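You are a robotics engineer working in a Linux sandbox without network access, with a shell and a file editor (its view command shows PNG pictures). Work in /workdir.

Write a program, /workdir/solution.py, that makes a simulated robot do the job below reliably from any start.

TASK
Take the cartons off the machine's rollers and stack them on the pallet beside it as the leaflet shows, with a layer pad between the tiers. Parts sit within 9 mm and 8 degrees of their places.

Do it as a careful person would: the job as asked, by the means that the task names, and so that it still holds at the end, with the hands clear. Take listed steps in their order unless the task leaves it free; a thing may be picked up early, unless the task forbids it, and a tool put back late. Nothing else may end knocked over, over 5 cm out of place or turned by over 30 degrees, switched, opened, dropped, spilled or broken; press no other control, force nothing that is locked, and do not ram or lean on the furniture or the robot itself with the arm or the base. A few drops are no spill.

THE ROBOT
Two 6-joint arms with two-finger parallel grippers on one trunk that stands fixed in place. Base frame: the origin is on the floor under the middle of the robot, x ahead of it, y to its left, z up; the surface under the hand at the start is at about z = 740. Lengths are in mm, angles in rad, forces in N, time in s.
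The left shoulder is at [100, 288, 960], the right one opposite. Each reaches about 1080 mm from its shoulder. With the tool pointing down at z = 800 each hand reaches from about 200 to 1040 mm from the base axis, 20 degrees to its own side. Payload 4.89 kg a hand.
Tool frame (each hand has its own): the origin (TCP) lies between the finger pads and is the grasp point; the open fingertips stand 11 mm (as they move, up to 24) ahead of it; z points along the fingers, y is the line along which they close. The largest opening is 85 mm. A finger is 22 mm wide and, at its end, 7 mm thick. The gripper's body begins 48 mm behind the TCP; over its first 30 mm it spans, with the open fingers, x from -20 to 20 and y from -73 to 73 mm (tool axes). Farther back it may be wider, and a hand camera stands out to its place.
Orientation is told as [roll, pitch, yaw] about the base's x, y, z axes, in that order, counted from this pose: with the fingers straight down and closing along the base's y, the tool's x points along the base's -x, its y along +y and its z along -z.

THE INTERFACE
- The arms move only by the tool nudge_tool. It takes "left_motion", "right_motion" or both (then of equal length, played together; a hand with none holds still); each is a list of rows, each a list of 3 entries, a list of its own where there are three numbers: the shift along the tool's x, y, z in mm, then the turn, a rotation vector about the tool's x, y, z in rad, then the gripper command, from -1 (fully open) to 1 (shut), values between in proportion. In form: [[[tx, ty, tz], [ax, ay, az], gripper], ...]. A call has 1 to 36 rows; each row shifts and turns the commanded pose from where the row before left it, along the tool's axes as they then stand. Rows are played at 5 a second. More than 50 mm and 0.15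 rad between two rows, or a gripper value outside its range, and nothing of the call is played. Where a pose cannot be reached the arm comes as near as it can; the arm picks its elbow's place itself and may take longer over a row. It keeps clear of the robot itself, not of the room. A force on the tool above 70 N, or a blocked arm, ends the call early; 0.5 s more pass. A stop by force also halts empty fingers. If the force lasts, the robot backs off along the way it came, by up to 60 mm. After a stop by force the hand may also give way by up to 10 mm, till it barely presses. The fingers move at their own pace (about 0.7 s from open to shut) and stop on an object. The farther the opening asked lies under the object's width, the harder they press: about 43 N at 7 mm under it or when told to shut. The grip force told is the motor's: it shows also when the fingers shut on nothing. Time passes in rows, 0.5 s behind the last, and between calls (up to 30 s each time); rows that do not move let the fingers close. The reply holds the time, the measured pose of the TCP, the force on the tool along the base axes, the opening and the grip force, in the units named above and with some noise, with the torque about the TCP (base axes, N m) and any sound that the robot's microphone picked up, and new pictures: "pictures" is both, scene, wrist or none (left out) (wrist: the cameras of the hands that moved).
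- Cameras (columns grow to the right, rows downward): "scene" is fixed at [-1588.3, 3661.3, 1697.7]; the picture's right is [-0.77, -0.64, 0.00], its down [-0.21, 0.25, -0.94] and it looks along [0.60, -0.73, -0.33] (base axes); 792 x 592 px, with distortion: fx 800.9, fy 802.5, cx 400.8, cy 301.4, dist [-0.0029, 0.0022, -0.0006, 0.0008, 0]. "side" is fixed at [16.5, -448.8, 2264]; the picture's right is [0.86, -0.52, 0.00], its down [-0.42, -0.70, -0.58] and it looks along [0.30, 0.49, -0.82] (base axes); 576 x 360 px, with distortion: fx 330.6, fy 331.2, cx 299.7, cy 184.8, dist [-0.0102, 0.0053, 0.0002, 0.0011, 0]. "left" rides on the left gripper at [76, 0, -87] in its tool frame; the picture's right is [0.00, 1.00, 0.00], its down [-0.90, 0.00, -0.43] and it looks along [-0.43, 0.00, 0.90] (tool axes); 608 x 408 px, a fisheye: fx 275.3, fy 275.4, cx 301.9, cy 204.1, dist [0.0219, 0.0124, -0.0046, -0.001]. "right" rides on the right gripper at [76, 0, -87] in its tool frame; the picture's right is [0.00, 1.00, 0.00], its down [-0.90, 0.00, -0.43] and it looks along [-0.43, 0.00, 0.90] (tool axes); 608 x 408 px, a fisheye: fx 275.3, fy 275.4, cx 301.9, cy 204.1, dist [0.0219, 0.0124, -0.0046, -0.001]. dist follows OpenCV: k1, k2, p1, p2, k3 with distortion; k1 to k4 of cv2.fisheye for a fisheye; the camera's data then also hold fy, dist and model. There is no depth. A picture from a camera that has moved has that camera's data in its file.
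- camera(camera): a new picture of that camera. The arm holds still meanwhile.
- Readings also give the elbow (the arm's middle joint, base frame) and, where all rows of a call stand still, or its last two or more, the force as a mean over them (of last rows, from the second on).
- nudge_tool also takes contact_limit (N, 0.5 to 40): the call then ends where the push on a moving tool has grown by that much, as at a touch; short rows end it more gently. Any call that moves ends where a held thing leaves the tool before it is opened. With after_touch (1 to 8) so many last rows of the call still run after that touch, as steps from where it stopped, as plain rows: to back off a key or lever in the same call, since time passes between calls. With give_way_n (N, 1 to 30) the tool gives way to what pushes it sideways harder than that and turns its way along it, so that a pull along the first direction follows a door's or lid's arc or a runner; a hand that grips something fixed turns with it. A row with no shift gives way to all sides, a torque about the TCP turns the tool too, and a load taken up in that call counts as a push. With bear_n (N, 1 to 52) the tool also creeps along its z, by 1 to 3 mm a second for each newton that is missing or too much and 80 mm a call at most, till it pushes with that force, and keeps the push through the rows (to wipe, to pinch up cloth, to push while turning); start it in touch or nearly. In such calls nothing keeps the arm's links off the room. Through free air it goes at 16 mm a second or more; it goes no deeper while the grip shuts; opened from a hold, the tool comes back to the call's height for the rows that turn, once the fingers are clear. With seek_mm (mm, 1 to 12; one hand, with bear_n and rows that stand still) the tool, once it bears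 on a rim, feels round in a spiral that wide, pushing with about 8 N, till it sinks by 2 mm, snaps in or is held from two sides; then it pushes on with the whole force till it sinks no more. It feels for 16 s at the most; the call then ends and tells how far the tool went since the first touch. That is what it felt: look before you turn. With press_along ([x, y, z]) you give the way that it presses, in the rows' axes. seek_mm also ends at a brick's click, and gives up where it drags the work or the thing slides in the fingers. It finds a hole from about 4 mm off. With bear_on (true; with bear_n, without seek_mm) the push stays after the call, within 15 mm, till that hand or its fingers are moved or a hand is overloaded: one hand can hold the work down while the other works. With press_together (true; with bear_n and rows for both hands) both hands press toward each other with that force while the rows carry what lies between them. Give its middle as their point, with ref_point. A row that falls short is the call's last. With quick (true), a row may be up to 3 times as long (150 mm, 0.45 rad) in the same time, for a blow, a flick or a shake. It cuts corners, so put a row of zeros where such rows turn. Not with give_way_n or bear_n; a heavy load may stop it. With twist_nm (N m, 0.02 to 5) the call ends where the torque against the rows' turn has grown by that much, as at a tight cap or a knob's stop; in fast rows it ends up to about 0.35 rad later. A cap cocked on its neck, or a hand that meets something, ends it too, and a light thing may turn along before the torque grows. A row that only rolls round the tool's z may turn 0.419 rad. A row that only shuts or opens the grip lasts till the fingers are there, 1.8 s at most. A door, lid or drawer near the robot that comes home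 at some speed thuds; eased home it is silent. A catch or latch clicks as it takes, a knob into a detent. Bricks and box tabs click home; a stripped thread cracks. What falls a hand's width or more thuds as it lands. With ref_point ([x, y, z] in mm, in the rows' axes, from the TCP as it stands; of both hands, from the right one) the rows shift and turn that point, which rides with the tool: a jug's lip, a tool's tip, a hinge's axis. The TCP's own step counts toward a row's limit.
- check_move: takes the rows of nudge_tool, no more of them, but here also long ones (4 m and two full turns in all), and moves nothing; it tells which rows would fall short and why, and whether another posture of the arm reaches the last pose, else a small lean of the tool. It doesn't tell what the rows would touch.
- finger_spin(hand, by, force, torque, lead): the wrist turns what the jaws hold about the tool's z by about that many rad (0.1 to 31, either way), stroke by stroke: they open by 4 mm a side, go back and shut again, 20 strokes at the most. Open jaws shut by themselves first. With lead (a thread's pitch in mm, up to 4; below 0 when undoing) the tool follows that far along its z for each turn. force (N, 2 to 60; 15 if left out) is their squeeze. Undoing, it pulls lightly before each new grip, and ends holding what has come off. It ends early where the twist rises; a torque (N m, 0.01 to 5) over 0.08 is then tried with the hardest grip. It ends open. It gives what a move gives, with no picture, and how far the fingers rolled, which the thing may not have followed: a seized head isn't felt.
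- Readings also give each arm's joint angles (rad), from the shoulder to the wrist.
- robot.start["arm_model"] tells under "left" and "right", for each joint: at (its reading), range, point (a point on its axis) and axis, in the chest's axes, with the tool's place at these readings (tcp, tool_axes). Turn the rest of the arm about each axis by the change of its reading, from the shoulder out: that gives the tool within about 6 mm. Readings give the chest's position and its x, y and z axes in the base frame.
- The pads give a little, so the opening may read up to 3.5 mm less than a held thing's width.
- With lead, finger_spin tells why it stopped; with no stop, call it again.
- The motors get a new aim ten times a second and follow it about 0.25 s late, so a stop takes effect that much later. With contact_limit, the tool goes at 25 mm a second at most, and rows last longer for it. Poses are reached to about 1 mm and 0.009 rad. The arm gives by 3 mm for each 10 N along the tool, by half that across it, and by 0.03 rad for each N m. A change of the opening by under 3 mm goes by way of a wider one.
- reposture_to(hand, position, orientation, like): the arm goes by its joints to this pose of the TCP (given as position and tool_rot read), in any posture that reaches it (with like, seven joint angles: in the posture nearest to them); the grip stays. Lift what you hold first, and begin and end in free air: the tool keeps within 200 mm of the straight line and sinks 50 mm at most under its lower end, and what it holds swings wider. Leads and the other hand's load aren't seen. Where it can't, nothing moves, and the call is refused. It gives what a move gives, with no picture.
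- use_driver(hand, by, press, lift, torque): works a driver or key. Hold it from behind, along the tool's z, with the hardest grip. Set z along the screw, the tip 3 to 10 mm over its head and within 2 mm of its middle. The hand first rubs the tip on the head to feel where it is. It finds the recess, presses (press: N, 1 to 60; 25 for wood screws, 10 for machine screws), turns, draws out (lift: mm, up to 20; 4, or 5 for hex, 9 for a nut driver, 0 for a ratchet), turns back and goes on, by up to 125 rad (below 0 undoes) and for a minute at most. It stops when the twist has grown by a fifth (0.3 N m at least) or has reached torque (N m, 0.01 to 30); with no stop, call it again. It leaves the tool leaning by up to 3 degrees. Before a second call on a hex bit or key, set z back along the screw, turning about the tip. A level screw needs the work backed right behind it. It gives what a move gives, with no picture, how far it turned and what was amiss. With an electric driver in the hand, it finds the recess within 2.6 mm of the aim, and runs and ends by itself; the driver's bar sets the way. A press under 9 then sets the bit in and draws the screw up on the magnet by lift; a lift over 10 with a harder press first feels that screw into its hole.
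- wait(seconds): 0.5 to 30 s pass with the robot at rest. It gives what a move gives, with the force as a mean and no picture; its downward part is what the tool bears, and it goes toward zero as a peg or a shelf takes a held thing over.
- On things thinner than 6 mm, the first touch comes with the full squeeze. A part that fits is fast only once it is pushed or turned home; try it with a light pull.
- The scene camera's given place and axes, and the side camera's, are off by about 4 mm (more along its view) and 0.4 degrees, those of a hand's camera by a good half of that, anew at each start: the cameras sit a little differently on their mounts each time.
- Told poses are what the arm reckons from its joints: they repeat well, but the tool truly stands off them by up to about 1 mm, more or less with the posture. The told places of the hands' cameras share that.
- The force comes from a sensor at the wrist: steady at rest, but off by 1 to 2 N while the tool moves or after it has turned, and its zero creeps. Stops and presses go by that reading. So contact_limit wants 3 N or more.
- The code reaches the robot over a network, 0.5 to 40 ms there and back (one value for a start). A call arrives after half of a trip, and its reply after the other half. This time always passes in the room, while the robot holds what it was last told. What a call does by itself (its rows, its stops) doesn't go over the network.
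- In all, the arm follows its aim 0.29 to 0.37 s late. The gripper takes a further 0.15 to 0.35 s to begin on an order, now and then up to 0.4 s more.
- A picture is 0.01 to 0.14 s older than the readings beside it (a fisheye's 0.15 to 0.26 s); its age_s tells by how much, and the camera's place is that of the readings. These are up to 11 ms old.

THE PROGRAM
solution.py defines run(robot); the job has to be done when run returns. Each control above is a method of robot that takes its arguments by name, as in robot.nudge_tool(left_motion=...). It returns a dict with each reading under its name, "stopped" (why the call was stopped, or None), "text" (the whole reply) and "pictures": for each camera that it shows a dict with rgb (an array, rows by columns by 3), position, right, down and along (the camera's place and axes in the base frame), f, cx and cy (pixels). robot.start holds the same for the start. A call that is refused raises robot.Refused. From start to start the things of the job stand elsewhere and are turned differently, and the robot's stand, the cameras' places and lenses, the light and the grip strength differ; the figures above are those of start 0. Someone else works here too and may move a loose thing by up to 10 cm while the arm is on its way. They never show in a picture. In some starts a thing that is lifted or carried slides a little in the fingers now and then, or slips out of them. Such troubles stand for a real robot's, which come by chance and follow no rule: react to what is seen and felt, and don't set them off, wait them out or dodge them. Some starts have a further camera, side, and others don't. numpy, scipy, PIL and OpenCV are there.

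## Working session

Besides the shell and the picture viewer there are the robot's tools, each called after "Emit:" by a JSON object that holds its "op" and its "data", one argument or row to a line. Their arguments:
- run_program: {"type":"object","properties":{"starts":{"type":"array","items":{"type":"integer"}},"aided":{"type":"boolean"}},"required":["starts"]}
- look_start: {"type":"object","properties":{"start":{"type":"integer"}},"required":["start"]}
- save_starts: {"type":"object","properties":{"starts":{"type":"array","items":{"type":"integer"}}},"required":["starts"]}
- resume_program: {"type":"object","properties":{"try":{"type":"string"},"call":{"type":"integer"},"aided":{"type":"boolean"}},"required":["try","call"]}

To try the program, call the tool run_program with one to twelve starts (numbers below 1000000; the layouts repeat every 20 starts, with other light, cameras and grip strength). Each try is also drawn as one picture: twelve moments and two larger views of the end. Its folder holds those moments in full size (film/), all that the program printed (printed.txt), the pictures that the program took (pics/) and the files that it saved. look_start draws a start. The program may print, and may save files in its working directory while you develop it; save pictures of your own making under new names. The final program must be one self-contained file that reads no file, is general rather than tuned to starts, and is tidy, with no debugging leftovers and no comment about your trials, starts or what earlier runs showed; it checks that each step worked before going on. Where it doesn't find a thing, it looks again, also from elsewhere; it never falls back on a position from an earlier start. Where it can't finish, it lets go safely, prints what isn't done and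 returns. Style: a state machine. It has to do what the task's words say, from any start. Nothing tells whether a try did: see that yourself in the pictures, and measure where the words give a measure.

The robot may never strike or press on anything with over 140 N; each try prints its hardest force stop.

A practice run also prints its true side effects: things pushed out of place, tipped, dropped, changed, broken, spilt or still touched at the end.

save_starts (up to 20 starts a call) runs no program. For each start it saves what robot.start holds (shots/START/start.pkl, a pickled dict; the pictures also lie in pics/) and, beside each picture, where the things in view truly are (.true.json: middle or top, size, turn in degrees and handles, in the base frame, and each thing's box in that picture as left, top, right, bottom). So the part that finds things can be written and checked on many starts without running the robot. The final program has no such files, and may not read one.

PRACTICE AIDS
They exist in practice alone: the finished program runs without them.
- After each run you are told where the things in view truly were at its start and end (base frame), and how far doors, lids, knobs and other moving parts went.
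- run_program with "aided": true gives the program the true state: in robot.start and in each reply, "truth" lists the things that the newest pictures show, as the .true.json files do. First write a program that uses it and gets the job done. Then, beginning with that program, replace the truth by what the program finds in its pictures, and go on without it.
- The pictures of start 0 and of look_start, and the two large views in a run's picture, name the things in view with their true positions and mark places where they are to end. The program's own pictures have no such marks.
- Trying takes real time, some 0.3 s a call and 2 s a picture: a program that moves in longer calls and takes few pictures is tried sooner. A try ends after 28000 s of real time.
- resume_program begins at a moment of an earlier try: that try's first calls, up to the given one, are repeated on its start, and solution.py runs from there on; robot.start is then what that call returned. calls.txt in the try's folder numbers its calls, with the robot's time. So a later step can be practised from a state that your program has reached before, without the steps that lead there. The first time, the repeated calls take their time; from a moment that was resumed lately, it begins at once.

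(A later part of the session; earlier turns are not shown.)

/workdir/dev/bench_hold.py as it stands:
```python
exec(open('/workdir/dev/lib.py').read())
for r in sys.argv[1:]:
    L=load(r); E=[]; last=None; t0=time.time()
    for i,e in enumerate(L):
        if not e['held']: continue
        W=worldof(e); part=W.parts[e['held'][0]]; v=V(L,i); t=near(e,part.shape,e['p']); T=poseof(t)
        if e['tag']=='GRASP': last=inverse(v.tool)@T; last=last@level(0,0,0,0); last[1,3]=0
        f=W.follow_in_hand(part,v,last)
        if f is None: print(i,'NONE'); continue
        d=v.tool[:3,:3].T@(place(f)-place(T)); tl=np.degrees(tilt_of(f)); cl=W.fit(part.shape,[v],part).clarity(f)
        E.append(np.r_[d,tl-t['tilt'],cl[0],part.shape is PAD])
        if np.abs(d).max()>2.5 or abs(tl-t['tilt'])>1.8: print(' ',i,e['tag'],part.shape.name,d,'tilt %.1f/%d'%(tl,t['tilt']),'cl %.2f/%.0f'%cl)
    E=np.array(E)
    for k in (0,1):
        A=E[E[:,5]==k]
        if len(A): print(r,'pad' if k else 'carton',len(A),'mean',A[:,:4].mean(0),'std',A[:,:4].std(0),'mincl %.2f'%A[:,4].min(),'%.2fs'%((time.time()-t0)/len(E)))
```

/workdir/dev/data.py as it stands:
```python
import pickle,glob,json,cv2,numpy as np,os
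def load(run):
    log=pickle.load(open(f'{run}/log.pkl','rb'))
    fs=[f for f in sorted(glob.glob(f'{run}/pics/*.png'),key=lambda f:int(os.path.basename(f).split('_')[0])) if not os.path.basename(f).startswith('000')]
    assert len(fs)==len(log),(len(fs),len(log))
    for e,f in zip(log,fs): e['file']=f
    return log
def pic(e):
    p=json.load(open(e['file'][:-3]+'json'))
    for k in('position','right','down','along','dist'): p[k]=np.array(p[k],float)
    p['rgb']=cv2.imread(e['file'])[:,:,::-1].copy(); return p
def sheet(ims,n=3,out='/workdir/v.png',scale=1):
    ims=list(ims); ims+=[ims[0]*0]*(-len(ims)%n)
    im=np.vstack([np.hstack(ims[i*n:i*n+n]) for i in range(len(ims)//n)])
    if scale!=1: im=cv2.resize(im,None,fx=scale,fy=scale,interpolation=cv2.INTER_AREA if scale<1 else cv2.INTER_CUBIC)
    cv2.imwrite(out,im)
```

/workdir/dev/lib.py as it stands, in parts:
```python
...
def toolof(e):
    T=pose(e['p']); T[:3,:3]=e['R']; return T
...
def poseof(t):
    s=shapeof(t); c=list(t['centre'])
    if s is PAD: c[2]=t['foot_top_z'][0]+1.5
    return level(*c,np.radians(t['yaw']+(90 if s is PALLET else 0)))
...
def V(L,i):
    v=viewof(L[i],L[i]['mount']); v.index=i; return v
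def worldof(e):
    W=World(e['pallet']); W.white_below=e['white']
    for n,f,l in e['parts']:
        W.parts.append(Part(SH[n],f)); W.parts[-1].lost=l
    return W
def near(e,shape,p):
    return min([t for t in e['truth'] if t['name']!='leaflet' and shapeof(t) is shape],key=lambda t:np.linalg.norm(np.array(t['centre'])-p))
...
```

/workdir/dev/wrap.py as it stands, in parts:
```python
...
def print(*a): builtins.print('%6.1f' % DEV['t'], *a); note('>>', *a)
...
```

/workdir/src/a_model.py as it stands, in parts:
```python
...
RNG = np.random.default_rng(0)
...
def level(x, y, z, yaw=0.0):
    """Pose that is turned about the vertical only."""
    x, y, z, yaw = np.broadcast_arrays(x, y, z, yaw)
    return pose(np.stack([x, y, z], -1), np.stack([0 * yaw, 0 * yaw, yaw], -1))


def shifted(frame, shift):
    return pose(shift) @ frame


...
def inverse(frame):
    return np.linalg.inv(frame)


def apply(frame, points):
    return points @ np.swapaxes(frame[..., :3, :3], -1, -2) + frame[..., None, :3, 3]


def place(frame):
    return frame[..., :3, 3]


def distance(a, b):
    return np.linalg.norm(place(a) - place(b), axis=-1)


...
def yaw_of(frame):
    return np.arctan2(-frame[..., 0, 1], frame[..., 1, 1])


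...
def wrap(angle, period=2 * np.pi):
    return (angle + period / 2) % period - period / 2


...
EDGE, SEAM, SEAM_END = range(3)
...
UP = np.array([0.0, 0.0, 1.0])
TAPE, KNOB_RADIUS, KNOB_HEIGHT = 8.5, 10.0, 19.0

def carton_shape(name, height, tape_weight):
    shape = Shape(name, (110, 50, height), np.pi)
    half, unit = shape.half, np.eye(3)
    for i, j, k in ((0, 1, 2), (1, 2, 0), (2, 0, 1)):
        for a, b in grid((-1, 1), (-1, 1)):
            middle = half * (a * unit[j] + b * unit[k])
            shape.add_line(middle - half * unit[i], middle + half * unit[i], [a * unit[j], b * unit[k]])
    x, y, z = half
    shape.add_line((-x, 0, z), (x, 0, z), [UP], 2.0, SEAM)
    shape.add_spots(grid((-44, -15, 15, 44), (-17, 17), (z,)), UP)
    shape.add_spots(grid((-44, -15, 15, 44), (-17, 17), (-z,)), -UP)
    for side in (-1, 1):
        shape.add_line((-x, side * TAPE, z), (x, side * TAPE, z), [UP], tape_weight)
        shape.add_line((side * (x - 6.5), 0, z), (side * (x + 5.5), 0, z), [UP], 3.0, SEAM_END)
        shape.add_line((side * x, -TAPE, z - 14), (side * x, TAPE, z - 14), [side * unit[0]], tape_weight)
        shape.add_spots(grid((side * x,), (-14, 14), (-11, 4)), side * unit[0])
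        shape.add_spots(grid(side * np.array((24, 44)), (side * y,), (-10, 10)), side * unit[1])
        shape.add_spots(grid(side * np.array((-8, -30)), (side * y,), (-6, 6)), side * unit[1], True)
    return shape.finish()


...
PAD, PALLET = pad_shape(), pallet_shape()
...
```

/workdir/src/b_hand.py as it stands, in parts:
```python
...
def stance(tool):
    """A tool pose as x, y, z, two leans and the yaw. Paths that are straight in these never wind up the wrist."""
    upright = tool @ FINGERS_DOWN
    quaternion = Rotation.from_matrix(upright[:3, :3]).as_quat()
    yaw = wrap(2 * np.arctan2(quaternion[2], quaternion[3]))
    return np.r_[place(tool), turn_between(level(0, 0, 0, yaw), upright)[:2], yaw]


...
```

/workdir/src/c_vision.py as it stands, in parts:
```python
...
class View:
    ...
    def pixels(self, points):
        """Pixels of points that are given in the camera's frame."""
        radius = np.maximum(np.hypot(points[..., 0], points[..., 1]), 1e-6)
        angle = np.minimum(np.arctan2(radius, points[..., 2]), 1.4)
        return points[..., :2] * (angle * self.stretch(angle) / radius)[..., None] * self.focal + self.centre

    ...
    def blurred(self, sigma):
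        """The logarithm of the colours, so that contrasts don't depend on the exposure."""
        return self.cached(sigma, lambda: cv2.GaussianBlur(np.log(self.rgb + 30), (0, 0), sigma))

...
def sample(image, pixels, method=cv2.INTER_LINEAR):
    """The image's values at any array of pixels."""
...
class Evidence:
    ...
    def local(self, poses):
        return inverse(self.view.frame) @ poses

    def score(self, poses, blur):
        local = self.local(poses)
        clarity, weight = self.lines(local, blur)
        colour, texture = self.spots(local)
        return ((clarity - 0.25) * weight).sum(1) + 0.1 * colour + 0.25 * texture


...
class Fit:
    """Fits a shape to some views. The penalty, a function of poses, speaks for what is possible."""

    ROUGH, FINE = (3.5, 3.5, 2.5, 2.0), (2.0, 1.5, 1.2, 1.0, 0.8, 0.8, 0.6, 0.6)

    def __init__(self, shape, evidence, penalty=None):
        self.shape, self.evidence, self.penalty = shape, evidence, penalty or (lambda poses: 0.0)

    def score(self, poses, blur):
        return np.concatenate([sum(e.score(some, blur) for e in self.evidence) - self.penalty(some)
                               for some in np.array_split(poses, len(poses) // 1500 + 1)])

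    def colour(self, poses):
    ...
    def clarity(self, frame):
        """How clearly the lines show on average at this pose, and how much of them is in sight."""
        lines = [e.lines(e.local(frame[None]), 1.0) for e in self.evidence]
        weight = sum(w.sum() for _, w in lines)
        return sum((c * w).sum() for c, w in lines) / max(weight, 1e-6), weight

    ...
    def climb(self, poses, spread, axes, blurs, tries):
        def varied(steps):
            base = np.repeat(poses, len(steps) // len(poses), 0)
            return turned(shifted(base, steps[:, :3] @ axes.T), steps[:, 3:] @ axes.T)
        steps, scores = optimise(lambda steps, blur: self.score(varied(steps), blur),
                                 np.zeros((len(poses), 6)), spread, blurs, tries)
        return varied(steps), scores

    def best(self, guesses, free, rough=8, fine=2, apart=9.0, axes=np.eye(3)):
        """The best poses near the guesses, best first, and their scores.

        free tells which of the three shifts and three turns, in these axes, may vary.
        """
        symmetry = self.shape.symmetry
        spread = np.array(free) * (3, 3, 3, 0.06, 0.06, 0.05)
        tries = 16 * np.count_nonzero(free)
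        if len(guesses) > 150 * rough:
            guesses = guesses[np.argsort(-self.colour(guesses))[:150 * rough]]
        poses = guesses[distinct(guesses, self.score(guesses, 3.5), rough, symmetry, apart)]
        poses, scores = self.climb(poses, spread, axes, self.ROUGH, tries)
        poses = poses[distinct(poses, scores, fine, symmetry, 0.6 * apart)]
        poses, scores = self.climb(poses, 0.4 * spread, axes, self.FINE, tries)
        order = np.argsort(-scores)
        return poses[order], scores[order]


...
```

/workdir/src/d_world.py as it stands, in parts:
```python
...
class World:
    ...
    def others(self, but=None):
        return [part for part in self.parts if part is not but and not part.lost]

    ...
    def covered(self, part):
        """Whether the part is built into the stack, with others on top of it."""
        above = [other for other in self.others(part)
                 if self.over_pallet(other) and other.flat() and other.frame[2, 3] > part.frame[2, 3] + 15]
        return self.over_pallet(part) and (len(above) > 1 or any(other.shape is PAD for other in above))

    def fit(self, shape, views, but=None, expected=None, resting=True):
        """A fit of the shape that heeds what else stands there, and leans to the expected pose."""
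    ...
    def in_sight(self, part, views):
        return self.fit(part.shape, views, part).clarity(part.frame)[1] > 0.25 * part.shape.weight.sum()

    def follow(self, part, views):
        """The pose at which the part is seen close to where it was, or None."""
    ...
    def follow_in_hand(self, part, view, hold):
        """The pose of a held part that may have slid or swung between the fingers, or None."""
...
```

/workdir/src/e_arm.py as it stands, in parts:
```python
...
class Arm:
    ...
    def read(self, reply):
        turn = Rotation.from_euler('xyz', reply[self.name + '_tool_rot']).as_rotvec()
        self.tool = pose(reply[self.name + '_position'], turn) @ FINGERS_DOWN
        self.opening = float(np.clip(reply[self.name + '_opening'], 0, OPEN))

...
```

```bash
cd /workdir && python3 - <<'E'
p='src/c_vision.py'; s=open(p).read()
s=s.replace('''    ROUGH, FINE = (3.5, 3.5, 2.5, 2.0), (2.0, 1.5, 1.2, 1.0, 0.8, 0.8, 0.6, 0.6)
''','''    ROUGH, FINE, FINEST = (3.5, 3.5, 2.5, 2.0), (2.0, 1.5, 1.2, 1.0, 0.8), (0.8, 0.8, 0.6, 0.6)
''')
s=s.replace('''        poses, scores = self.climb(poses, 0.4 * spread, axes, self.FINE, tries)
''','''        poses, _ = self.climb(poses, 0.4 * spread, axes, self.FINE, tries)
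        # Most lines run along a part and say nothing about that way, so it is searched step by step.
        slid = poses[:, None] @ level(np.arange(-16, 17), 0, 0)
        steps = self.score(slid.reshape(-1, 4, 4), 0.8).reshape(len(poses), -1).argmax(1)
        poses, scores = self.climb(slid[np.arange(len(poses)), steps], 0.15 * spread, axes, self.FINEST, tries)
''')
open(p,'w').write(s)
E
cat > dev/bench_follow.py <<'E'
exec(open('/workdir/dev/lib.py').read())
# single-view follow of all flat cartons near the tool, started from the truth plus noise
for r in sys.argv[1:]:
    L=load(r); E=[]; t0=time.time(); none=0; out=0
    for i,e in enumerate(L):
        if e['tag'] not in('APPROACH','INSPECT','CHECK_LAYER') or not e['truth']: continue
        W=worldof(e); v=V(L,i)
        for p in W.others():
            t=near(e,p.shape,place(p.frame)); T=poseof(t)
            p.T=T if distance(T,p.frame)<12 and t['tilt']<2 else None
            if p.T is not None: p.frame=shifted(T,-0.8*UP*(p.shape is not PAD))
        for p in W.others():
            if p.T is None or W.covered(p) or np.linalg.norm((place(p.frame)-e['p'])[:2])>(30 if e['tag']=='APPROACH' else 140): continue
            if not W.in_sight(p,[v]): out+=1; continue
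            keep=p.frame; p.frame=shifted(keep,RNG.normal(0,1.5,3)*(1,1,0)); f=W.follow(p,[v]); p.frame=keep
            if f is None: none+=1; print(' ',i,e['tag'],p.shape.name,W.local(keep),'NONE'); continue
            d=p.T[:3,:3].T@(place(f)-place(p.T)); cl=W.fit(p.shape,[v],p).clarity(f); yaw=np.degrees(wrap(yaw_of(f)-yaw_of(p.T),p.shape.symmetry))
            E.append(np.r_[d[:2],yaw,cl[0],p.shape is PAD])
            if np.abs(d[:2]).max()>2.5 or abs(yaw)>1.5: print(' ',i,e['tag'],p.shape.name,W.local(keep),d,'yaw %.1f'%yaw,'cl %.2f/%.0f'%cl)
    E=np.array(E)
    for k in (0,1):
        A=E[E[:,4]==k]
        if len(A): print(r,'pad' if k else 'carton',len(A),'none',none,'out',out,'rms',np.sqrt((A[:,:3]**2).mean(0)),'cl min %.2f mean %.2f'%(A[:,3].min(),A[:,3].mean()),'%.2fs'%((time.time()-t0)/len(E)))
E
export OMP_NUM_THREADS=1 OPENBLAS_NUM_THREADS=1; (python3 dev/bench_hold.py runs/011_start10{0,4,5,9} > /tmp/a.txt 2>&1 & python3 dev/bench_follow.py runs/011_start10{0,4,5,9} > /tmp/b.txt 2>&1; wait); cat /tmp/a.txt /tmp/b.txt
```

```text
  24 CARRY brown carton [ 6.4 -0.7 -9.5] tilt 4.7/1 cl 0.50/30
  29 CARRY brown carton [-0.3 -0.6  2.8] tilt 2.4/2 cl 0.61/31
runs/011_start100 carton 18 mean [0.2 0.1 0.8 0.1] std [1.5 0.8 2.6 1. ] mincl 0.50 0.40s
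runs/011_start100 pad 4 mean [ 0.2  1.1 -0.9  0.4] std [0.3 0.4 0.5 0.2] mincl 0.59 0.40s
  126 CARRY brown carton [-1.   1.2  3.4] tilt 0.8/1 cl 0.65/32
  159 GRASP brown carton [-1.5  0.3  3. ] tilt 0.3/0 cl 0.62/32
  165 GRASP brown carton [1.1 1.1 1.6] tilt 2.3/0 cl 0.58/32
  172 GRASP brown carton [1.  1.2 2.7] tilt 2.8/0 cl 0.64/32
  184 GRASP brown carton [-0.9  1.   2.5] tilt 0.2/0 cl 0.61/32
  196 GRASP brown carton [1.4 0.8 1.5] tilt 2.2/0 cl 0.64/32
  208 GRASP brown carton [-1.9  1.   0.2] tilt 1.8/0 cl 0.65/27
  220 GRASP brown carton [-0.4  0.8  2.5] tilt 1.4/0 cl 0.61/32
runs/011_start104 carton 41 mean [-1.   0.6  1.7  0.7] std [0.8 0.4 0.6 0.7] mincl 0.50 0.34s
  96 CARRY white carton [ 0.1 -0.1  3.1] tilt 1.3/1 cl 0.68/35
  99 GRASP white carton [-0.6  0.3  2.7] tilt 0.8/0 cl 0.73/35
  101 CARRY white carton [-0.4  0.9  2.6] tilt 0.9/2 cl 0.80/35
  110 CARRY white carton [-0.5 -0.   2.5] tilt 0.4/0 cl 0.66/35
runs/011_start105 carton 37 mean [-0.3  0.4  1.2  0.2] std [0.5 0.4 1.  0.6] mincl 0.61 0.37s
runs/011_start105 pad 13 mean [ 0.3  0.5 -0.4  0.1] std [0.4 0.3 0.7 0.4] mincl 0.50 0.37s
  23 CARRY brown carton [-0.5  0.7  2.6] tilt 0.2/0 cl 0.58/32
runs/011_start109 carton 3 mean [-0.3  0.1  2.1  0.3] std [0.2 0.4 0.4 0.1] mincl 0.58 0.33s
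runs/011_start100 carton 18 none 0 out 0 rms [0.6 0.7 0.3] cl min 0.52 mean 0.67 0.12s
runs/011_start100 pad 3 none 0 out 0 rms [0.6 1.4 0.2] cl min 0.48 mean 0.49 0.12s
runs/011_start104 carton 42 none 0 out 0 rms [1.  0.9 0.4] cl min 0.48 mean 0.68 0.13s
runs/011_start105 carton 56 none 0 out 0 rms [0.5 0.7 0.3] cl min 0.54 mean 0.70 0.12s
runs/011_start105 pad 12 none 0 out 0 rms [0.6 0.5 0.4] cl min 0.45 mean 0.46 0.12s
runs/011_start109 carton 5 none 0 out 1 rms [1.  0.5 0.4] cl min 0.48 mean 0.66 0.13s
```

```bash
cd /workdir && cat > /tmp/t3.py <<'E'
exec(open('/workdir/dev/lib.py').read())
data=[]
for r in ('100','104','105'):
    L=load('runs/011_start'+r)
    for i in [i for i,e in enumerate(L) if e['held']][::3]:
        e=L[i]; W=worldof(e); part=W.parts[e['held'][0]]
        if part.shape is PAD: continue
        v=V(L,i); t=near(e,part.shape,e['p']); T=poseof(t)
        f=W.follow_in_hand(part,v,inverse(v.tool)@T)
        if f is not None and distance(f,T)<4: data.append((W,part,v,T,f))
print(len(data))
def trial(tape,inset,drop,end):
    global TAPE
    TAPE=tape; S={}
    for n,h,w in (('brown carton',48,.4),('white carton',40,.8)):
        s=carton_shape(n,h,w); P=s.line_points
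        for k in range(3):
            m=np.isclose(np.abs(P[...,k]),s.half[k]).all(1)&(np.abs(s.line_normals[:,0]-s.line_normals[:,1]).sum(1)>0)
            P[m,:,k]*=1-inset/s.half[k]
        m=(s.line_normals[:,0,0]!=0)&(s.line_normals[:,0,0]==s.line_normals[:,1,0]); P[m,:,2]=s.half[2]-drop
        m=s.kind==SEAM_END; P[m,:,0]+=np.sign(P[m,:,0])*end
        S[n]=s
    out=[]
    for W,part,v,T,f in data:
        fit=W.fit(S[part.shape.name],[v],part,resting=False)
        g,sc=fit.climb(f[None],np.array([.6,.3,.9,.01,.004,.004]),v.tool[:3,:3],(0.8,)*3+(0.6,)*4,96)
        out.append(np.r_[sc[0],v.tool[:3,:3].T@(place(g[0])-place(T))])
    out=np.array(out); print(tape,inset,drop,end,np.round(out.mean(0),2).tolist(),np.round(out.std(0),2).tolist(),flush=True)
for a in ((8.5,0,14,0),(8.25,0,14,0),(8,0,14,0),(8.75,0,14,0),(8.5,.3,14,0),(8.25,.3,14,0),(8.5,0,12,0),(8.5,0,13,0),(8.5,0,15,0),(8.5,0,16,0),(8.5,0,14,-.7)): trial(*a)
E
OMP_NUM_THREADS=1 python3 /tmp/t3.py
```

```text
33
8.5 0 14 0 [11.67, -0.61, 0.53, 1.45] [1.83, 0.78, 0.45, 0.83]
8.25 0 14 0 [11.46, -0.6, 0.54, 1.46] [1.83, 0.79, 0.46, 0.83]
8 0 14 0 [11.23, -0.6, 0.57, 1.4] [1.8, 0.82, 0.46, 0.88]
8.75 0 14 0 [11.81, -0.63, 0.57, 1.5] [1.86, 0.75, 0.48, 0.82]
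8.5 0.3 14 0 [12.06, -0.08, 0.55, 0.57] [2.15, 0.75, 0.47, 0.76]
8.25 0.3 14 0 [11.89, -0.09, 0.52, 0.6] [2.1, 0.75, 0.46, 0.91]
8.5 0 12 0 [11.61, -0.61, 0.54, 1.46] [1.88, 0.81, 0.46, 0.8]
8.5 0 13 0 [11.66, -0.59, 0.56, 1.45] [1.85, 0.77, 0.45, 0.83]
8.5 0 15 0 [11.71, -0.61, 0.57, 1.48] [1.86, 0.76, 0.47, 0.82]
8.5 0 16 0 [11.68, -0.62, 0.56, 1.43] [1.87, 0.76, 0.46, 0.81]
8.5 0 14 -0.7 [11.68, -0.61, 0.55, 1.44] [1.88, 0.79, 0.46, 0.8]
```

```bash
cd /workdir && sed -i 's/^for a in .*/for a in ((8.75,.3,15,0),(9,.3,15,0),(8.75,.45,15,0),(9,.45,15,0),(8.75,.6,15,0),(9.25,.45,15,0)): trial(*a)/' /tmp/t3.py && OMP_NUM_THREADS=1 python3 /tmp/t3.py; grep -v CHECK runs/011_start100/out.txt | grep -n -B3 -A12 "did not get" | head -90 | cut -c1-210; grep -v "follow\|CHECK" runs/011_start100/out.txt | sed -n 60,130p | cut -c1-200
```

```text
33
8.75 0.3 15 0 [12.17, -0.11, 0.54, 0.61] [2.09, 0.76, 0.46, 0.94]
9 0.3 15 0 [11.99, -0.14, 0.53, 0.7] [2.07, 0.75, 0.44, 0.99]
8.75 0.45 15 0 [12.14, 0.14, 0.55, 0.21] [2.13, 0.71, 0.46, 0.96]
9 0.45 15 0 [12.04, 0.14, 0.53, 0.27] [2.12, 0.74, 0.44, 0.96]
8.75 0.6 15 0 [12.23, 0.43, 0.52, -0.13] [2.3, 0.75, 0.46, 0.88]
9.25 0.45 15 0 [11.87, 0.13, 0.52, 0.43] [2.15, 0.72, 0.43, 1.06]
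227- 838.2   follow [131, 132, 133, 134] True white [ 98.3 381.7 812.1] yaw -180 tilt 0 moved 1.7 cl 0.62/86 err [-1.9  0.9  0.1] yaw 0.0 tilt 0/0
228- 838.2   follow [131, 132, 133, 134] True white [-19.1 213.5 811. ] yaw 1 tilt 0 moved 1.0 cl 0.58/109 err [-0.6  0.3 -1. ] yaw -0.2 tilt 0/0
229- 838.2   search [131, 132, 133, 134] brown carton None
230: 856.4 >> The left arm stopped: the hand did not get to its aim
231- 856.4 RECOVER call 485 cpu 199
232: 857.2 >> The left arm stopped: the hand did not get to its aim
233- 857.2 RECOVER call 486 cpu 199
234: 858.0 >> The left arm stopped: the hand did not get to its aim
235- 858.0 RECOVER call 487 cpu 199
236: 858.9 >> The left arm stopped: the hand did not get to its aim
237- 858.9 RECOVER call 488 cpu 199
238: 859.7 >> The left arm stopped: the hand did not get to its aim
239- 859.7 RECOVER call 489 cpu 199
240: 860.6 >> The left arm stopped: the hand did not get to its aim
241- 860.6 RECOVER call 490 cpu 199
242: 861.4 >> The left arm stopped: the hand did not get to its aim
243- 861.4 RECOVER call 491 cpu 199
244: 862.3 >> The left arm stopped: the hand did not get to its aim
245- 862.3 RECOVER call 492 cpu 199
246: 863.1 >> The left arm stopped: the hand did not get to its aim
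247- 863.1 RECOVER call 493 cpu 199
248: 863.9 >> The left arm stopped: the hand did not get to its aim
249- 863.9 RECOVER call 494 cpu 199
250: 864.8 >> The left arm stopped: the hand did not get to its aim
251- 864.8 RECOVER call 495 cpu 199
252: 865.7 >> The left arm stopped: the hand did not get to its aim
253- 865.7 RECOVER call 496 cpu 199
254: 866.6 >> The left arm stopped: the hand did not get to its aim
255- 866.6 RECOVER call 497 cpu 199
256: 867.4 >> The left arm stopped: the hand did not get to its aim
257- 867.4 RECOVER call 498 cpu 199
258: 868.3 >> The left arm stopped: the hand did not get to its aim
259- 868.3 RECOVER call 499 cpu 199
260: 869.1 >> The left arm stopped: the hand did not get to its aim
261- 869.1 RECOVER call 500 cpu 199
262: 870.0 >> The left arm stopped: the hand did not get to its aim
263- 870.0 RECOVER call 501 cpu 199
264: 870.8 >> The left arm stopped: the hand did not get to its aim
265- 870.8 RECOVER call 502 cpu 199
266: 871.6 >> The left arm stopped: the hand did not get to its aim
267- 871.6 RECOVER call 503 cpu 199
268: 872.5 >> The left arm stopped: the hand did not get to its aim
269- 872.5 RECOVER call 504 cpu 199
270: 873.3 >> The left arm stopped: the hand did not get to its aim
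271- 873.3 FINISH call 505 cpu 199
272- 878.3 >> Not done, because it took too many attempts: only 0 of the 12 cartons and 2 pads are in their places.
 234.8   hold 40 0.8 [ 0.1  0.3 11.2] pitch -0.5 err [-0.1  0.2 -2.8] yaw 0.2 tilt 0/1
 234.8 SET_DOWN call 138 cpu 53
 238.9   dz -2.3
 238.9 RELEASE call 139 cpu 53
 241.6 INSPECT call 141 cpu 53
 242.6 CHOOSE call 143 cpu 53
 242.6   plan left brown [-18.9 297.7 814.8] yaw -180 tilt 0 hold [-10.   0.  10.] open 68.0 lean 0.00 0.00 yaw 0.00 0.00 -> brown [ 27.  57. 802.] yaw -180 tilt 0
 242.6 APPROACH call 144 cpu 53
 247.5 GRASP call 147 cpu 53
 254.1   hold 43 5.7 [-11.6   0.6  15.4] pitch -0.9 err [ 1.1  1.3 -6.5] yaw 0.2 tilt 1/0
 254.1 CARRY call 152 cpu 53
 259.2   hold 44 1.4 [-10.7   0.8  15.4] pitch -0.0 err [ 0.1 -1.2 -6.8] yaw 0.4 tilt 1/1
 265.0   hold 45 1.9 [-10.5   0.9  14.2] pitch -1.4 err [ 0.9  2.  -5. ] yaw 0.0 tilt 1/1
 265.0 SET_DOWN call 158 cpu 54
 269.3   dz -4.1
 269.3 RELEASE call 159 cpu 54
 272.2 INSPECT call 161 cpu 54
 273.2 CHOOSE call 163 cpu 54
 276.9 CHOOSE call 166 cpu 54
 276.9   plan left pad [-139.4 -247.3  741.4] yaw 69 tilt 0 hold [ 0.  0. 28.] open 50.0 lean 0.00 0.00 yaw -0.37 0.00 -> pad [  0.    0.  827.5] yaw 90 tilt 0
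 276.9 APPROACH call 180 cpu 54
 282.8 GRASP call 183 cpu 55
 289.5   hold 49 1.2 [-0.4  0.9 27.5] pitch -0.3 err [ 0.4  1.5 -0. ] yaw 0.4 tilt 0/0
 289.5 CARRY call 188 cpu 55
 293.7   hold 50 4.9 [ 4.4  1.1 27.4] pitch 0.1 err [-5.6  2.1  0.6] yaw 0.4 tilt 0/0
 293.7 >> The pad has slid in the fingers.
 293.7 CARRY call 191 cpu 55
 296.1   hold 51 2.5 [ 6.8  0.8 27.2] pitch -0.4 err [-7.3  1.3  1.2] yaw 0.1 tilt 1/1
 296.1 SET_DOWN call 194 cpu 55
 298.2   dz 0.2
 298.2 RELEASE call 195 cpu 55
 301.1 INSPECT call 197 cpu 55
 302.1 CHOOSE call 199 cpu 55
 302.1   plan left pad [  8.    0.2 827.5] yaw 90 tilt 0 hold [ 0.  0. 28.] open 50.0 lean 0.00 0.00 yaw -0.00 0.00 -> pad [  0.    0.  827.5] yaw 90 tilt 0
 302.1 APPROACH call 226 cpu 55
 305.6 GRASP call 229 cpu 56
 312.3   hold 54 11.8 [11.8  0.6 28.1] pitch -0.0 err [-11.7   1.1   0.1] yaw 0.1 tilt 0/0
 312.3 >> The pad does not sit in the fingers as planned.
 314.9 CHOOSE call 236 cpu 56
 314.9 SEARCH call 236 cpu 56
 338.3   search [55, 56, 57, 58] pad None
 338.3   search [55, 56, 57, 58] brown carton None
 365.8   search [59, 60, 61, 62] pad None
 365.8   search [59, 60, 61, 62] brown carton None
 392.8   search [63, 64, 65, 66] pad None
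 392.8   search [63, 64, 65, 66] brown carton None
 420.0   search [67, 68, 69, 70] pad None
 420.0   search [67, 68, 69, 70] brown carton None
 448.0   search [71, 72, 73, 74] pad None
 448.0   search [71, 72, 73, 74] brown carton None
 474.0   search [75, 76, 77, 78] pad None
 474.0   search [75, 76, 77, 78] brown carton None
 502.0   search [79, 80, 81, 82] pad None
 502.0   search [79, 80, 81, 82] brown carton None
 527.9   search [83, 84, 85, 86] pad None
 527.9   search [83, 84, 85, 86] brown carton ('4.9', 'brown [-15.5 432.4 896.1] yaw 4 tilt 89', 'cl 0.41/30', 'err [  2.2 -32.8  80.1] yaw 3.2 tilt 89/0')
 527.9   search [83, 84, 85, 86] pad None
 527.9   search [83, 84, 85, 86] brown carton None
 560.7   search [87, 88, 89, 90] pad None
 560.7   search [87, 88, 89, 90] brown carton None
 588.4   search [91, 92, 93, 94] pad None
 588.4   search [91, 92, 93, 94] brown carton None
 614.1   search [95, 96, 97, 98] pad None
 614.1   search [95, 96, 97, 98] brown carton None
 638.9   search [99, 100, 101, 102] pad None
 638.9   search [99, 100, 101, 102] brown carton None
 663.9   search [103, 104, 105, 106] pad ('3.7', 'pad [-145.2  630.9  741.4] yaw 0 tilt 0', 'cl 0.42/34', 'err [-155.3  630.1  -86.1] yaw 0.3 tilt 0/0')
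 663.9   search [103, 104, 105, 106] brown carton None
 663.9   search [103, 104, 105, 106] brown carton None
 663.9 CHOOSE call 393 cpu 167
 663.9 SEARCH call 393 cpu 167
```

```bash
cd /workdir && python3 - <<'E'
p='src/a_model.py'; s=open(p).read()
s=s.replace("TAPE, KNOB_RADIUS, KNOB_HEIGHT = 8.5, 10.0, 19.0","TAPE, ROUNDING = 8.75, 0.45     # half the tape's width; how far within a carton's block its edges show\nKNOB_RADIUS, KNOB_HEIGHT = 10.0, 19.0")
s=s.replace("middle = half * (a * unit[j] + b * unit[k])","middle = (half - ROUNDING) * (a * unit[j] + b * unit[k])")
s=s.replace("z - 14","z - 15")
open(p,'w').write(s)
E
sed -n 480,488p runs/011_start100/calls.txt | cut -c1-400; ls runs/011_start100/film; python3 - <<'E'
exec(open('/workdir/dev/lib.py').read())
L=load('runs/011_start100')
for e in L[-6:]: print(e['hand'],e['p'],stance(toolof(e)),e['t'])
E
```

```text
480 849.6 s wait
481 849.6 s camera
482 853.1 s nudge_tool
483 854.1 s wait
484 854.1 s camera
485 856.4 s nudge_tool
486 857.2 s nudge_tool
487 858.0 s nudge_tool
488 858.9 s nudge_tool
00_0s.png
01_23s.png
02_47s.png
03_90s.png
04_152s.png
05_192s.png
06_243s.png
07_305s.png
08_406s.png
09_579s.png
10_723s.png
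11_878s.png
left [762.8 184.2 974.3] [762.8 184.2 974.3   0.   -0.3   1.5] 825.5
left [768.9 179.2 974.5] [768.9 179.2 974.5   0.   -0.3   0. ] 830.0
left [800.  201.1 974.9] [800.  201.1 974.9  -0.    0.4  -0. ] 833.5
left [764.1 174.9 975.3] [764.1 174.9 975.3  -0.   -0.3  -1.5] 838.2
left [ 558.2 -213.4  974.8] [ 558.2 -213.4  974.8   -0.    -0.3    1.5] 849.6
left [ 571.8 -333.8  975.3] [ 571.8 -333.8  975.3   -0.    -0.3    0. ] 854.1
```

```bash
cd /workdir && cat > /tmp/t4.py <<'E'
exec(open('/workdir/dev/lib.py').read())
L=load('runs/011_start105'); W=worldof(L[-1])
for i,e in enumerate(L):
    p=W.local(toolof(e))
    if p[0]<-60 and p[1]>150 and not e['held']: print(i,e['tag'],p,stance(toolof(e))[3:],sum(W.local(f)[1]>150 for n,f,l in e['parts']))
L=load('runs/011_start104'); W=worldof(L[-1])
for i,e in enumerate(L):
    p=W.local(toolof(e))
    if p[0]<-60 and p[1]>100 and not e['held']: print(i,e['tag'],p,stance(toolof(e))[3:],sum(W.local(f)[1]>150 for n,f,l in e['parts']))
E
python3 /tmp/t4.py
```

```text
10 SURVEY [-80.3 269.6 980.8] [ 0. -0. -0.] 0
13 SURVEY [-81.  410.6 981.5] [-0.  0.  0.] 0
21 APPROACH [-137.4  212.7  904.3] [0. 0. 0.] 12
37 APPROACH [-138.3  297.5  904.9] [-0.  0.  0.] 10
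63 APPROACH [-137.2  382.   904.3] [-0.  0.  0.] 8
108 APPROACH [-146.7  466.1  901.6] [-0. -0.  0.] 1
10 SURVEY [-80.5 269.6 981.2] [-0.  0. -0.] 0
13 SURVEY [-80.6 409.5 980.3] [ 0. -0. -0.] 0
21 APPROACH [-139.1  214.2  904. ] [-0.  -0.3 -0. ] 12
124 APPROACH [-134.8  297.9  905.4] [0. 0. 0.] 11
141 APPROACH [-79.8 286.5 906.8] [ 0.  0. -0.] 10
146 APPROACH [-146.6  381.7  905.7] [-0.  0.  0.] 9
148 SEARCH [-135.4  388.5  975.2] [ 0.  -0.3  1.5] 9
149 SEARCH [-131.4  382.4  974.9] [ 0.  -0.3  0. ] 9
151 SEARCH [-135.2  378.3  975.8] [ 0.  -0.3 -1.5] 9
152 APPROACH [-145.4  383.9  906.1] [-0.  0.  0.] 9
154 SEARCH [-133.3  388.3  975.2] [-0.  -0.3  1.5] 9
155 SEARCH [-129.4  383.7  974.9] [ 0.  -0.3  0. ] 9
157 SEARCH [-133.1  379.8  975.8] [-0.  -0.3 -1.5] 9
158 APPROACH [-145.   384.9  906.6] [-0. -0.  0.] 9
160 SEARCH [-136.2  389.   975.2] [-0.  -0.3  1.5] 9
161 SEARCH [-130.6  383.4  975.4] [ 0.  -0.3 -0. ] 9
163 SEARCH [-136.2  378.2  976. ] [-0.  -0.3 -1.5] 9
164 APPROACH [-145.1  384.5  904.7] [-0. -0.  0.] 9
166 SEARCH [-137.4  390.6  974.7] [-0.  -0.3  1.5] 9
167 SEARCH [-132.9  384.8  975.7] [ 0.  -0.3  0. ] 9
169 SEARCH [-137.5  380.1  975.5] [-0.  -0.3 -1.5] 9
170 APPROACH [-160.2  384.8  907. ] [0. 0. 0.] 9
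171 APPROACH [-146.   385.   906.7] [ 0. -0.  0.] 9
173 SEARCH [-133.2  391.4  975.3] [ 0.  -0.3  1.5] 9
174 SEARCH [-129.8  385.9  974.3] [ 0.  -0.3 -0. ] 9
176 SEARCH [-133.3  381.3  975.1] [-0.  -0.3 -1.5] 9
177 APPROACH [-145.4  385.4  904.4] [-0.  0.  0.] 9
179 SEARCH [-131.6  392.   974.4] [ 0.  -0.3  1.5] 9
180 SEARCH [-127.5  386.6  975.5] [ 0.  -0.3 -0. ] 9
182 SEARCH [-132.3  381.3  976.5] [ 0.  -0.3 -1.5] 9
183 APPROACH [-145.7  386.2  906.3] [0. 0. 0.] 9
185 SEARCH [-135.6  392.9  974.4] [ 0.  -0.3  1.5] 9
186 SEARCH [-131.3  388.1  974.9] [ 0.  -0.3  0. ] 9
188 SEARCH [-135.   383.7  975. ] [ 0.  -0.3 -1.5] 9
189 APPROACH [-146.5  387.7  906.5] [0. 0. 0.] 9
191 SEARCH [-120.4  394.   975.2] [-0.  -0.3  1.5] 9
192 SEARCH [-116.5  389.7  974.8] [ 0.  -0.3 -0. ] 9
194 SEARCH [-120.6  384.3  975.8] [-0.  -0.3 -1.5] 9
195 APPROACH [-146.3  389.6  906.4] [-0. -0.  0.] 9
197 SEARCH [-133.9  393.7  975.1] [ 0.  -0.3  1.5] 9
198 SEARCH [-130.   388.5  975.5] [ 0.  -0.3 -0. ] 9
200 SEARCH [-134.3  384.   976.3] [-0.  -0.3 -1.5] 9
201 APPROACH [-146.   388.5  906.2] [0. 0. 0.] 9
203 SEARCH [-132.9  394.6  975.2] [ 0.  -0.3  1.5] 9
204 SEARCH [-128.3  390.3  975.4] [ 0.  -0.3 -0. ] 9
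206 SEARCH [-132.9  385.3  975. ] [-0.  -0.3 -1.5] 9
207 APPROACH [-146.   389.1  907. ] [ 0. -0.  0.] 9
209 SEARCH [-135.7  396.   974.9] [ 0.  -0.3  1.5] 9
210 SEARCH [-131.6  391.4  975.1] [ 0.  -0.3  0. ] 9
212 SEARCH [-135.9  386.7  975. ] [ 0.  -0.3 -1.5] 9
213 APPROACH [-146.9  391.3  906.6] [0. 0. 0.] 9
215 SEARCH [-135.   397.1  975.5] [ 0.  -0.3  1.5] 9
216 SEARCH [-131.4  392.   974.9] [ 0.  -0.3  0. ] 9
218 SEARCH [-135.1  387.8  975.1] [ 0.  -0.3 -1.5] 9
219 APPROACH [-146.9  391.5  906.2] [0. 0. 0.] 9
221 SEARCH [-134.6  397.9  974.7] [ 0.  -0.3  1.5] 9
222 SEARCH [-131.1  392.8  975. ] [ 0.  -0.3  0. ] 9
224 SEARCH [-135.7  388.7  975.4] [ 0.  -0.3 -1.5] 9
225 APPROACH [-147.   392.6  906.9] [0. 0. 0.] 9
```

```bash
cd /workdir && cat > /tmp/t4.py <<'E'
exec(open('/workdir/dev/lib.py').read())
def dl(v,W,lines,k=2):
    im=cv2.resize(v.rgb[:,:,::-1].astype(np.uint8),None,fx=k,fy=k,interpolation=cv2.INTER_CUBIC)
    im=(255*(im/255.)**0.7).astype(np.uint8)
    for a,b,c in lines:
        P=apply(inverse(v.frame)@W.origin,np.linspace(a,b,30)); px=v.pixels(P)
        for p in px[P[:,2]>10]: cv2.circle(im,((p+.5)*k).astype(int).tolist(),1,c,-1)
    return im
L=load('runs/011_start104'); W=worldof(L[-1])
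lines=[((-205,164,792),(-205,516,792),(0,0,255)),((-205,164,792),(168,164,792),(0,0,255)),((-205,516,792),(168,516,792),(0,0,255)),((-205,164,812),(-205,516,812),(0,255,0))]
ims=[dl(V(L,i),W,lines)[:700,100:1100] for i in (148,150,151,21)]
sheet(ims,2)
E
python3 /tmp/t4.py
```

```text
(no output)
```

View /workdir/v.png

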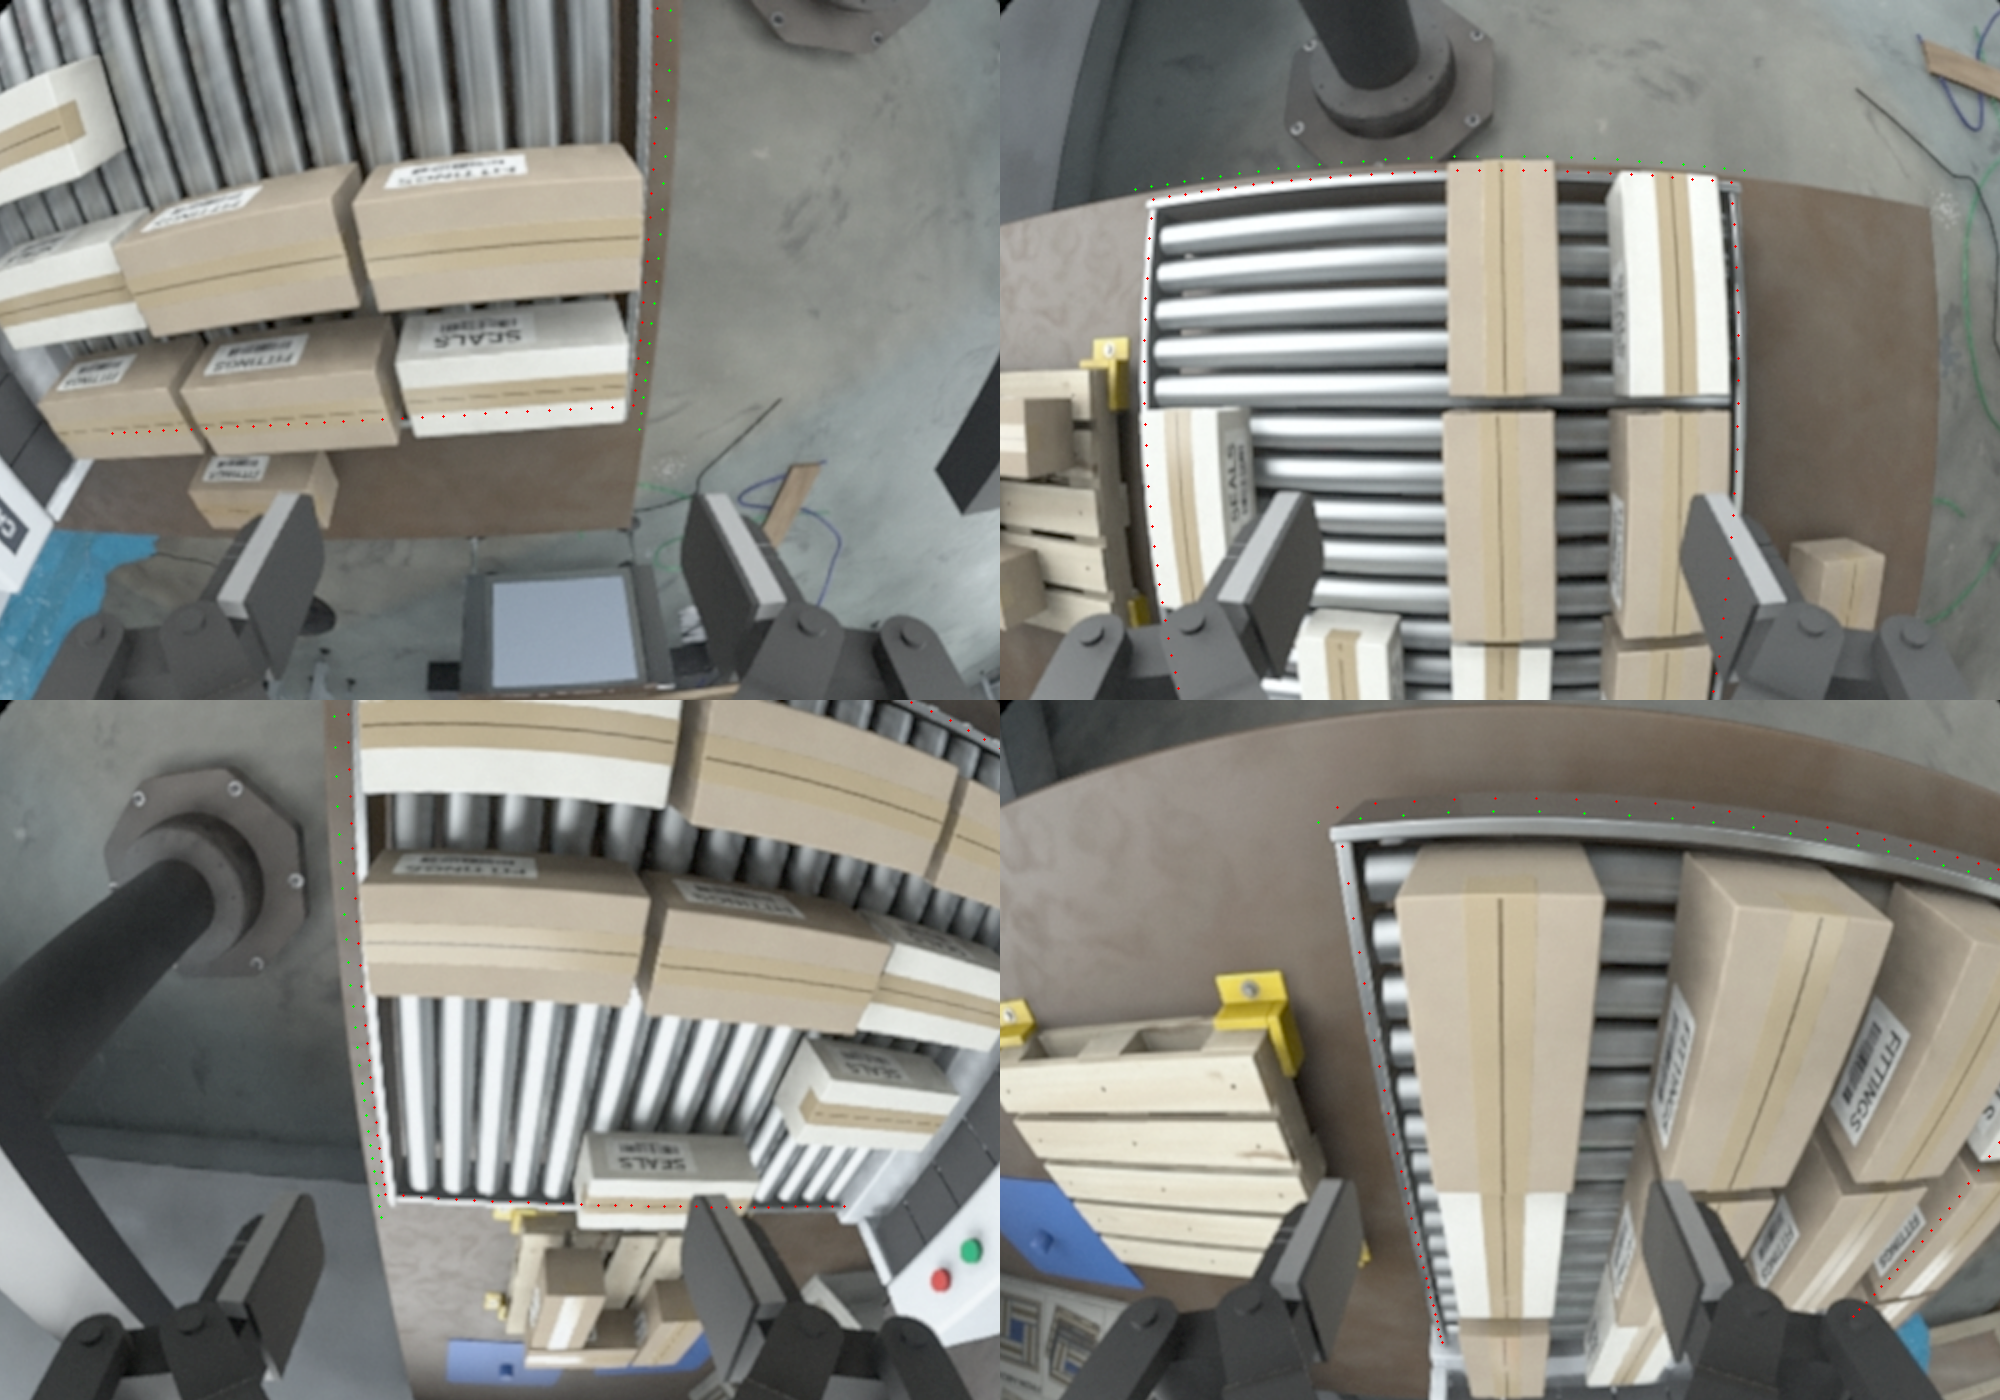

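```bash
cd /workdir && cat > /tmp/t5.py <<'E'
exec(open('/workdir/dev/lib.py').read())
L=load('runs/011_start104'); W=worldof(L[-1])
vs=[V(L,i) for i in (21,124,141,146,148,149,150,151,10,11)]
def scan(fn,us,zs):
    out=[]
    for v in vs:
        g=v.blurred(0.7).mean(-1)
        P=np.array([[fn(u,z) for u in us] for z in zs]); px=v.pixels(apply(inverse(v.frame)@W.origin,P.reshape(-1,3))).reshape(len(zs),len(us),-1,2)
        ok=sample(v.sight,px/2,cv2.INTER_NEAREST)>1000
        a=(sample(g,px)*ok).sum(-1)/np.maximum(ok.sum(-1),1); out.append(np.clip(np.abs(np.gradient(a,axis=1)),0,.08))
    return np.array(out)
zs=np.arange(830,730,-.5)
ims=[]
for fn,us in ((lambda u,z:np.linspace((u,175,z),(u,330,z),20),np.arange(-225,-175,.5)),(lambda u,z:np.linspace((-190,u,z),(-90,u,z),20),np.arange(145,195,.5))):
    s=scan(fn,us,zs).mean(0); im=cv2.applyColorMap((255*s/s.max()).astype(np.uint8),cv2.COLORMAP_JET); im=cv2.resize(im,None,fx=4,fy=4)
    for k in range(0,200,20): cv2.putText(im,'%d'%zs[k],(0,k*4+4),0,.4,(255,255,255))
    for k in range(0,100,20): cv2.putText(im,'|%d'%us[k],(k*4,795),0,.4,(255,255,255))
    ims.append(im)
    from scipy.ndimage import maximum_filter
    pk=np.argwhere((s==maximum_filter(s,7))&(s>.6*s.max())); print([(us[b],zs[a],round(s[a,b],3)) for a,b in pk])
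sheet(ims,2)
E
python3 /tmp/t5.py
```

```text
[(np.float64(-193.5), np.float64(830.0), np.float64(0.049)), (np.float64(-178.5), np.float64(830.0), np.float64(0.046)), (np.float64(-203.5), np.float64(829.0), np.float64(0.045)), (np.float64(-179.0), np.float64(827.0), np.float64(0.047)), (np.float64(-191.5), np.float64(824.0), np.float64(0.058)), (np.float64(-183.0), np.float64(821.5), np.float64(0.044)), (np.float64(-191.5), np.float64(816.5), np.float64(0.059)), (np.float64(-198.0), np.float64(813.5), np.float64(0.067)), (np.float64(-181.0), np.float64(811.0), np.float64(0.057)), (np.float64(-195.5), np.float64(804.5), np.float64(0.069)), (np.float64(-187.5), np.float64(804.5), np.float64(0.05)), (np.float64(-188.0), np.float64(802.0), np.float64(0.052)), (np.float64(-201.0), np.float64(801.5), np.float64(0.071)), (np.float64(-188.5), np.float64(799.0), np.float64(0.054)), (np.float64(-199.0), np.float64(788.0), np.float64(0.06)), (np.float64(-186.0), np.float64(785.5), np.float64(0.066)), (np.float64(-191.5), np.float64(781.0), np.float64(0.055)), (np.float64(-193.0), np.float64(775.0), np.float64(0.053)), (np.float64(-189.0), np.float64(771.5), np.float64(0.047)), (np.float64(-194.5), np.float64(768.0), np.float64(0.054)), (np.float64(-189.5), np.float64(767.5), np.float64(0.046)), (np.float64(-195.0), np.float64(762.0), np.float64(0.051)), (np.float64(-191.0), np.float64(759.0), np.float64(0.045)), (np.float64(-191.5), np.float64(756.0), np.float64(0.047)), (np.float64(-180.0), np.float64(754.5), np.float64(0.045)), (np.float64(-180.5), np.float64(747.5), np.float64(0.046)), (np.float64(-193.0), np.float64(743.0), np.float64(0.049)), (np.float64(-175.5), np.float64(739.0), np.float64(0.045)), (np.float64(-176.0), np.float64(730.5), np.float64(0.049))]
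[(np.float64(184.5), np.float64(822.0), np.float64(0.045)), (np.float64(184.0), np.float64(814.5), np.float64(0.047)), (np.float64(182.5), np.float64(810.5), np.float64(0.048)), (np.float64(177.5), np.float64(808.5), np.float64(0.051)), (np.float64(175.0), np.float64(806.0), np.float64(0.053)), (np.float64(177.5), np.float64(803.5), np.float64(0.051)), (np.float64(169.0), np.float64(803.0), np.float64(0.052)), (np.float64(173.0), np.float64(801.0), np.float64(0.06)), (np.float64(163.5), np.float64(797.0), np.float64(0.056)), (np.float64(169.5), np.float64(797.0), np.float64(0.064)), (np.float64(169.0), np.float64(796.5), np.float64(0.064)), (np.float64(168.5), np.float64(796.0), np.float64(0.064)), (np.float64(169.0), np.float64(796.0), np.float64(0.064)), (np.float64(168.0), np.float64(795.5), np.float64(0.064)), (np.float64(168.5), np.float64(795.5), np.float64(0.064)), (np.float64(169.0), np.float64(795.5), np.float64(0.064)), (np.float64(168.0), np.float64(795.0), np.float64(0.064)), (np.float64(168.5), np.float64(795.0), np.float64(0.064)), (np.float64(167.5), np.float64(794.5), np.float64(0.064)), (np.float64(168.0), np.float64(794.5), np.float64(0.064)), (np.float64(167.0), np.float64(794.0), np.float64(0.064)), (np.float64(167.5), np.float64(794.0), np.float64(0.064)), (np.float64(166.5), np.float64(793.5), np.float64(0.064)), (np.float64(167.0), np.float64(793.5), np.float64(0.064)), (np.float64(167.5), np.float64(793.5), np.float64(0.064)), (np.float64(166.5), np.float64(793.0), np.float64(0.064)), (np.float64(166.0), np.float64(792.5), np.float64(0.064)), (np.float64(171.0), np.float64(791.0), np.float64(0.053)), (np.float64(160.0), np.float64(789.5), np.float64(0.06)), (np.float64(164.0), np.float64(786.5), np.float64(0.048)), (np.float64(159.5), np.float64(784.5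), np.float64(0.051)), (np.float64(165.5), np.float64(784.0), np.float64(0.046)), (np.float64(149.5), np.float64(776.5), np.float64(0.04)), (np.float64(155.5), np.float64(775.5), np.float64(0.052))]
```

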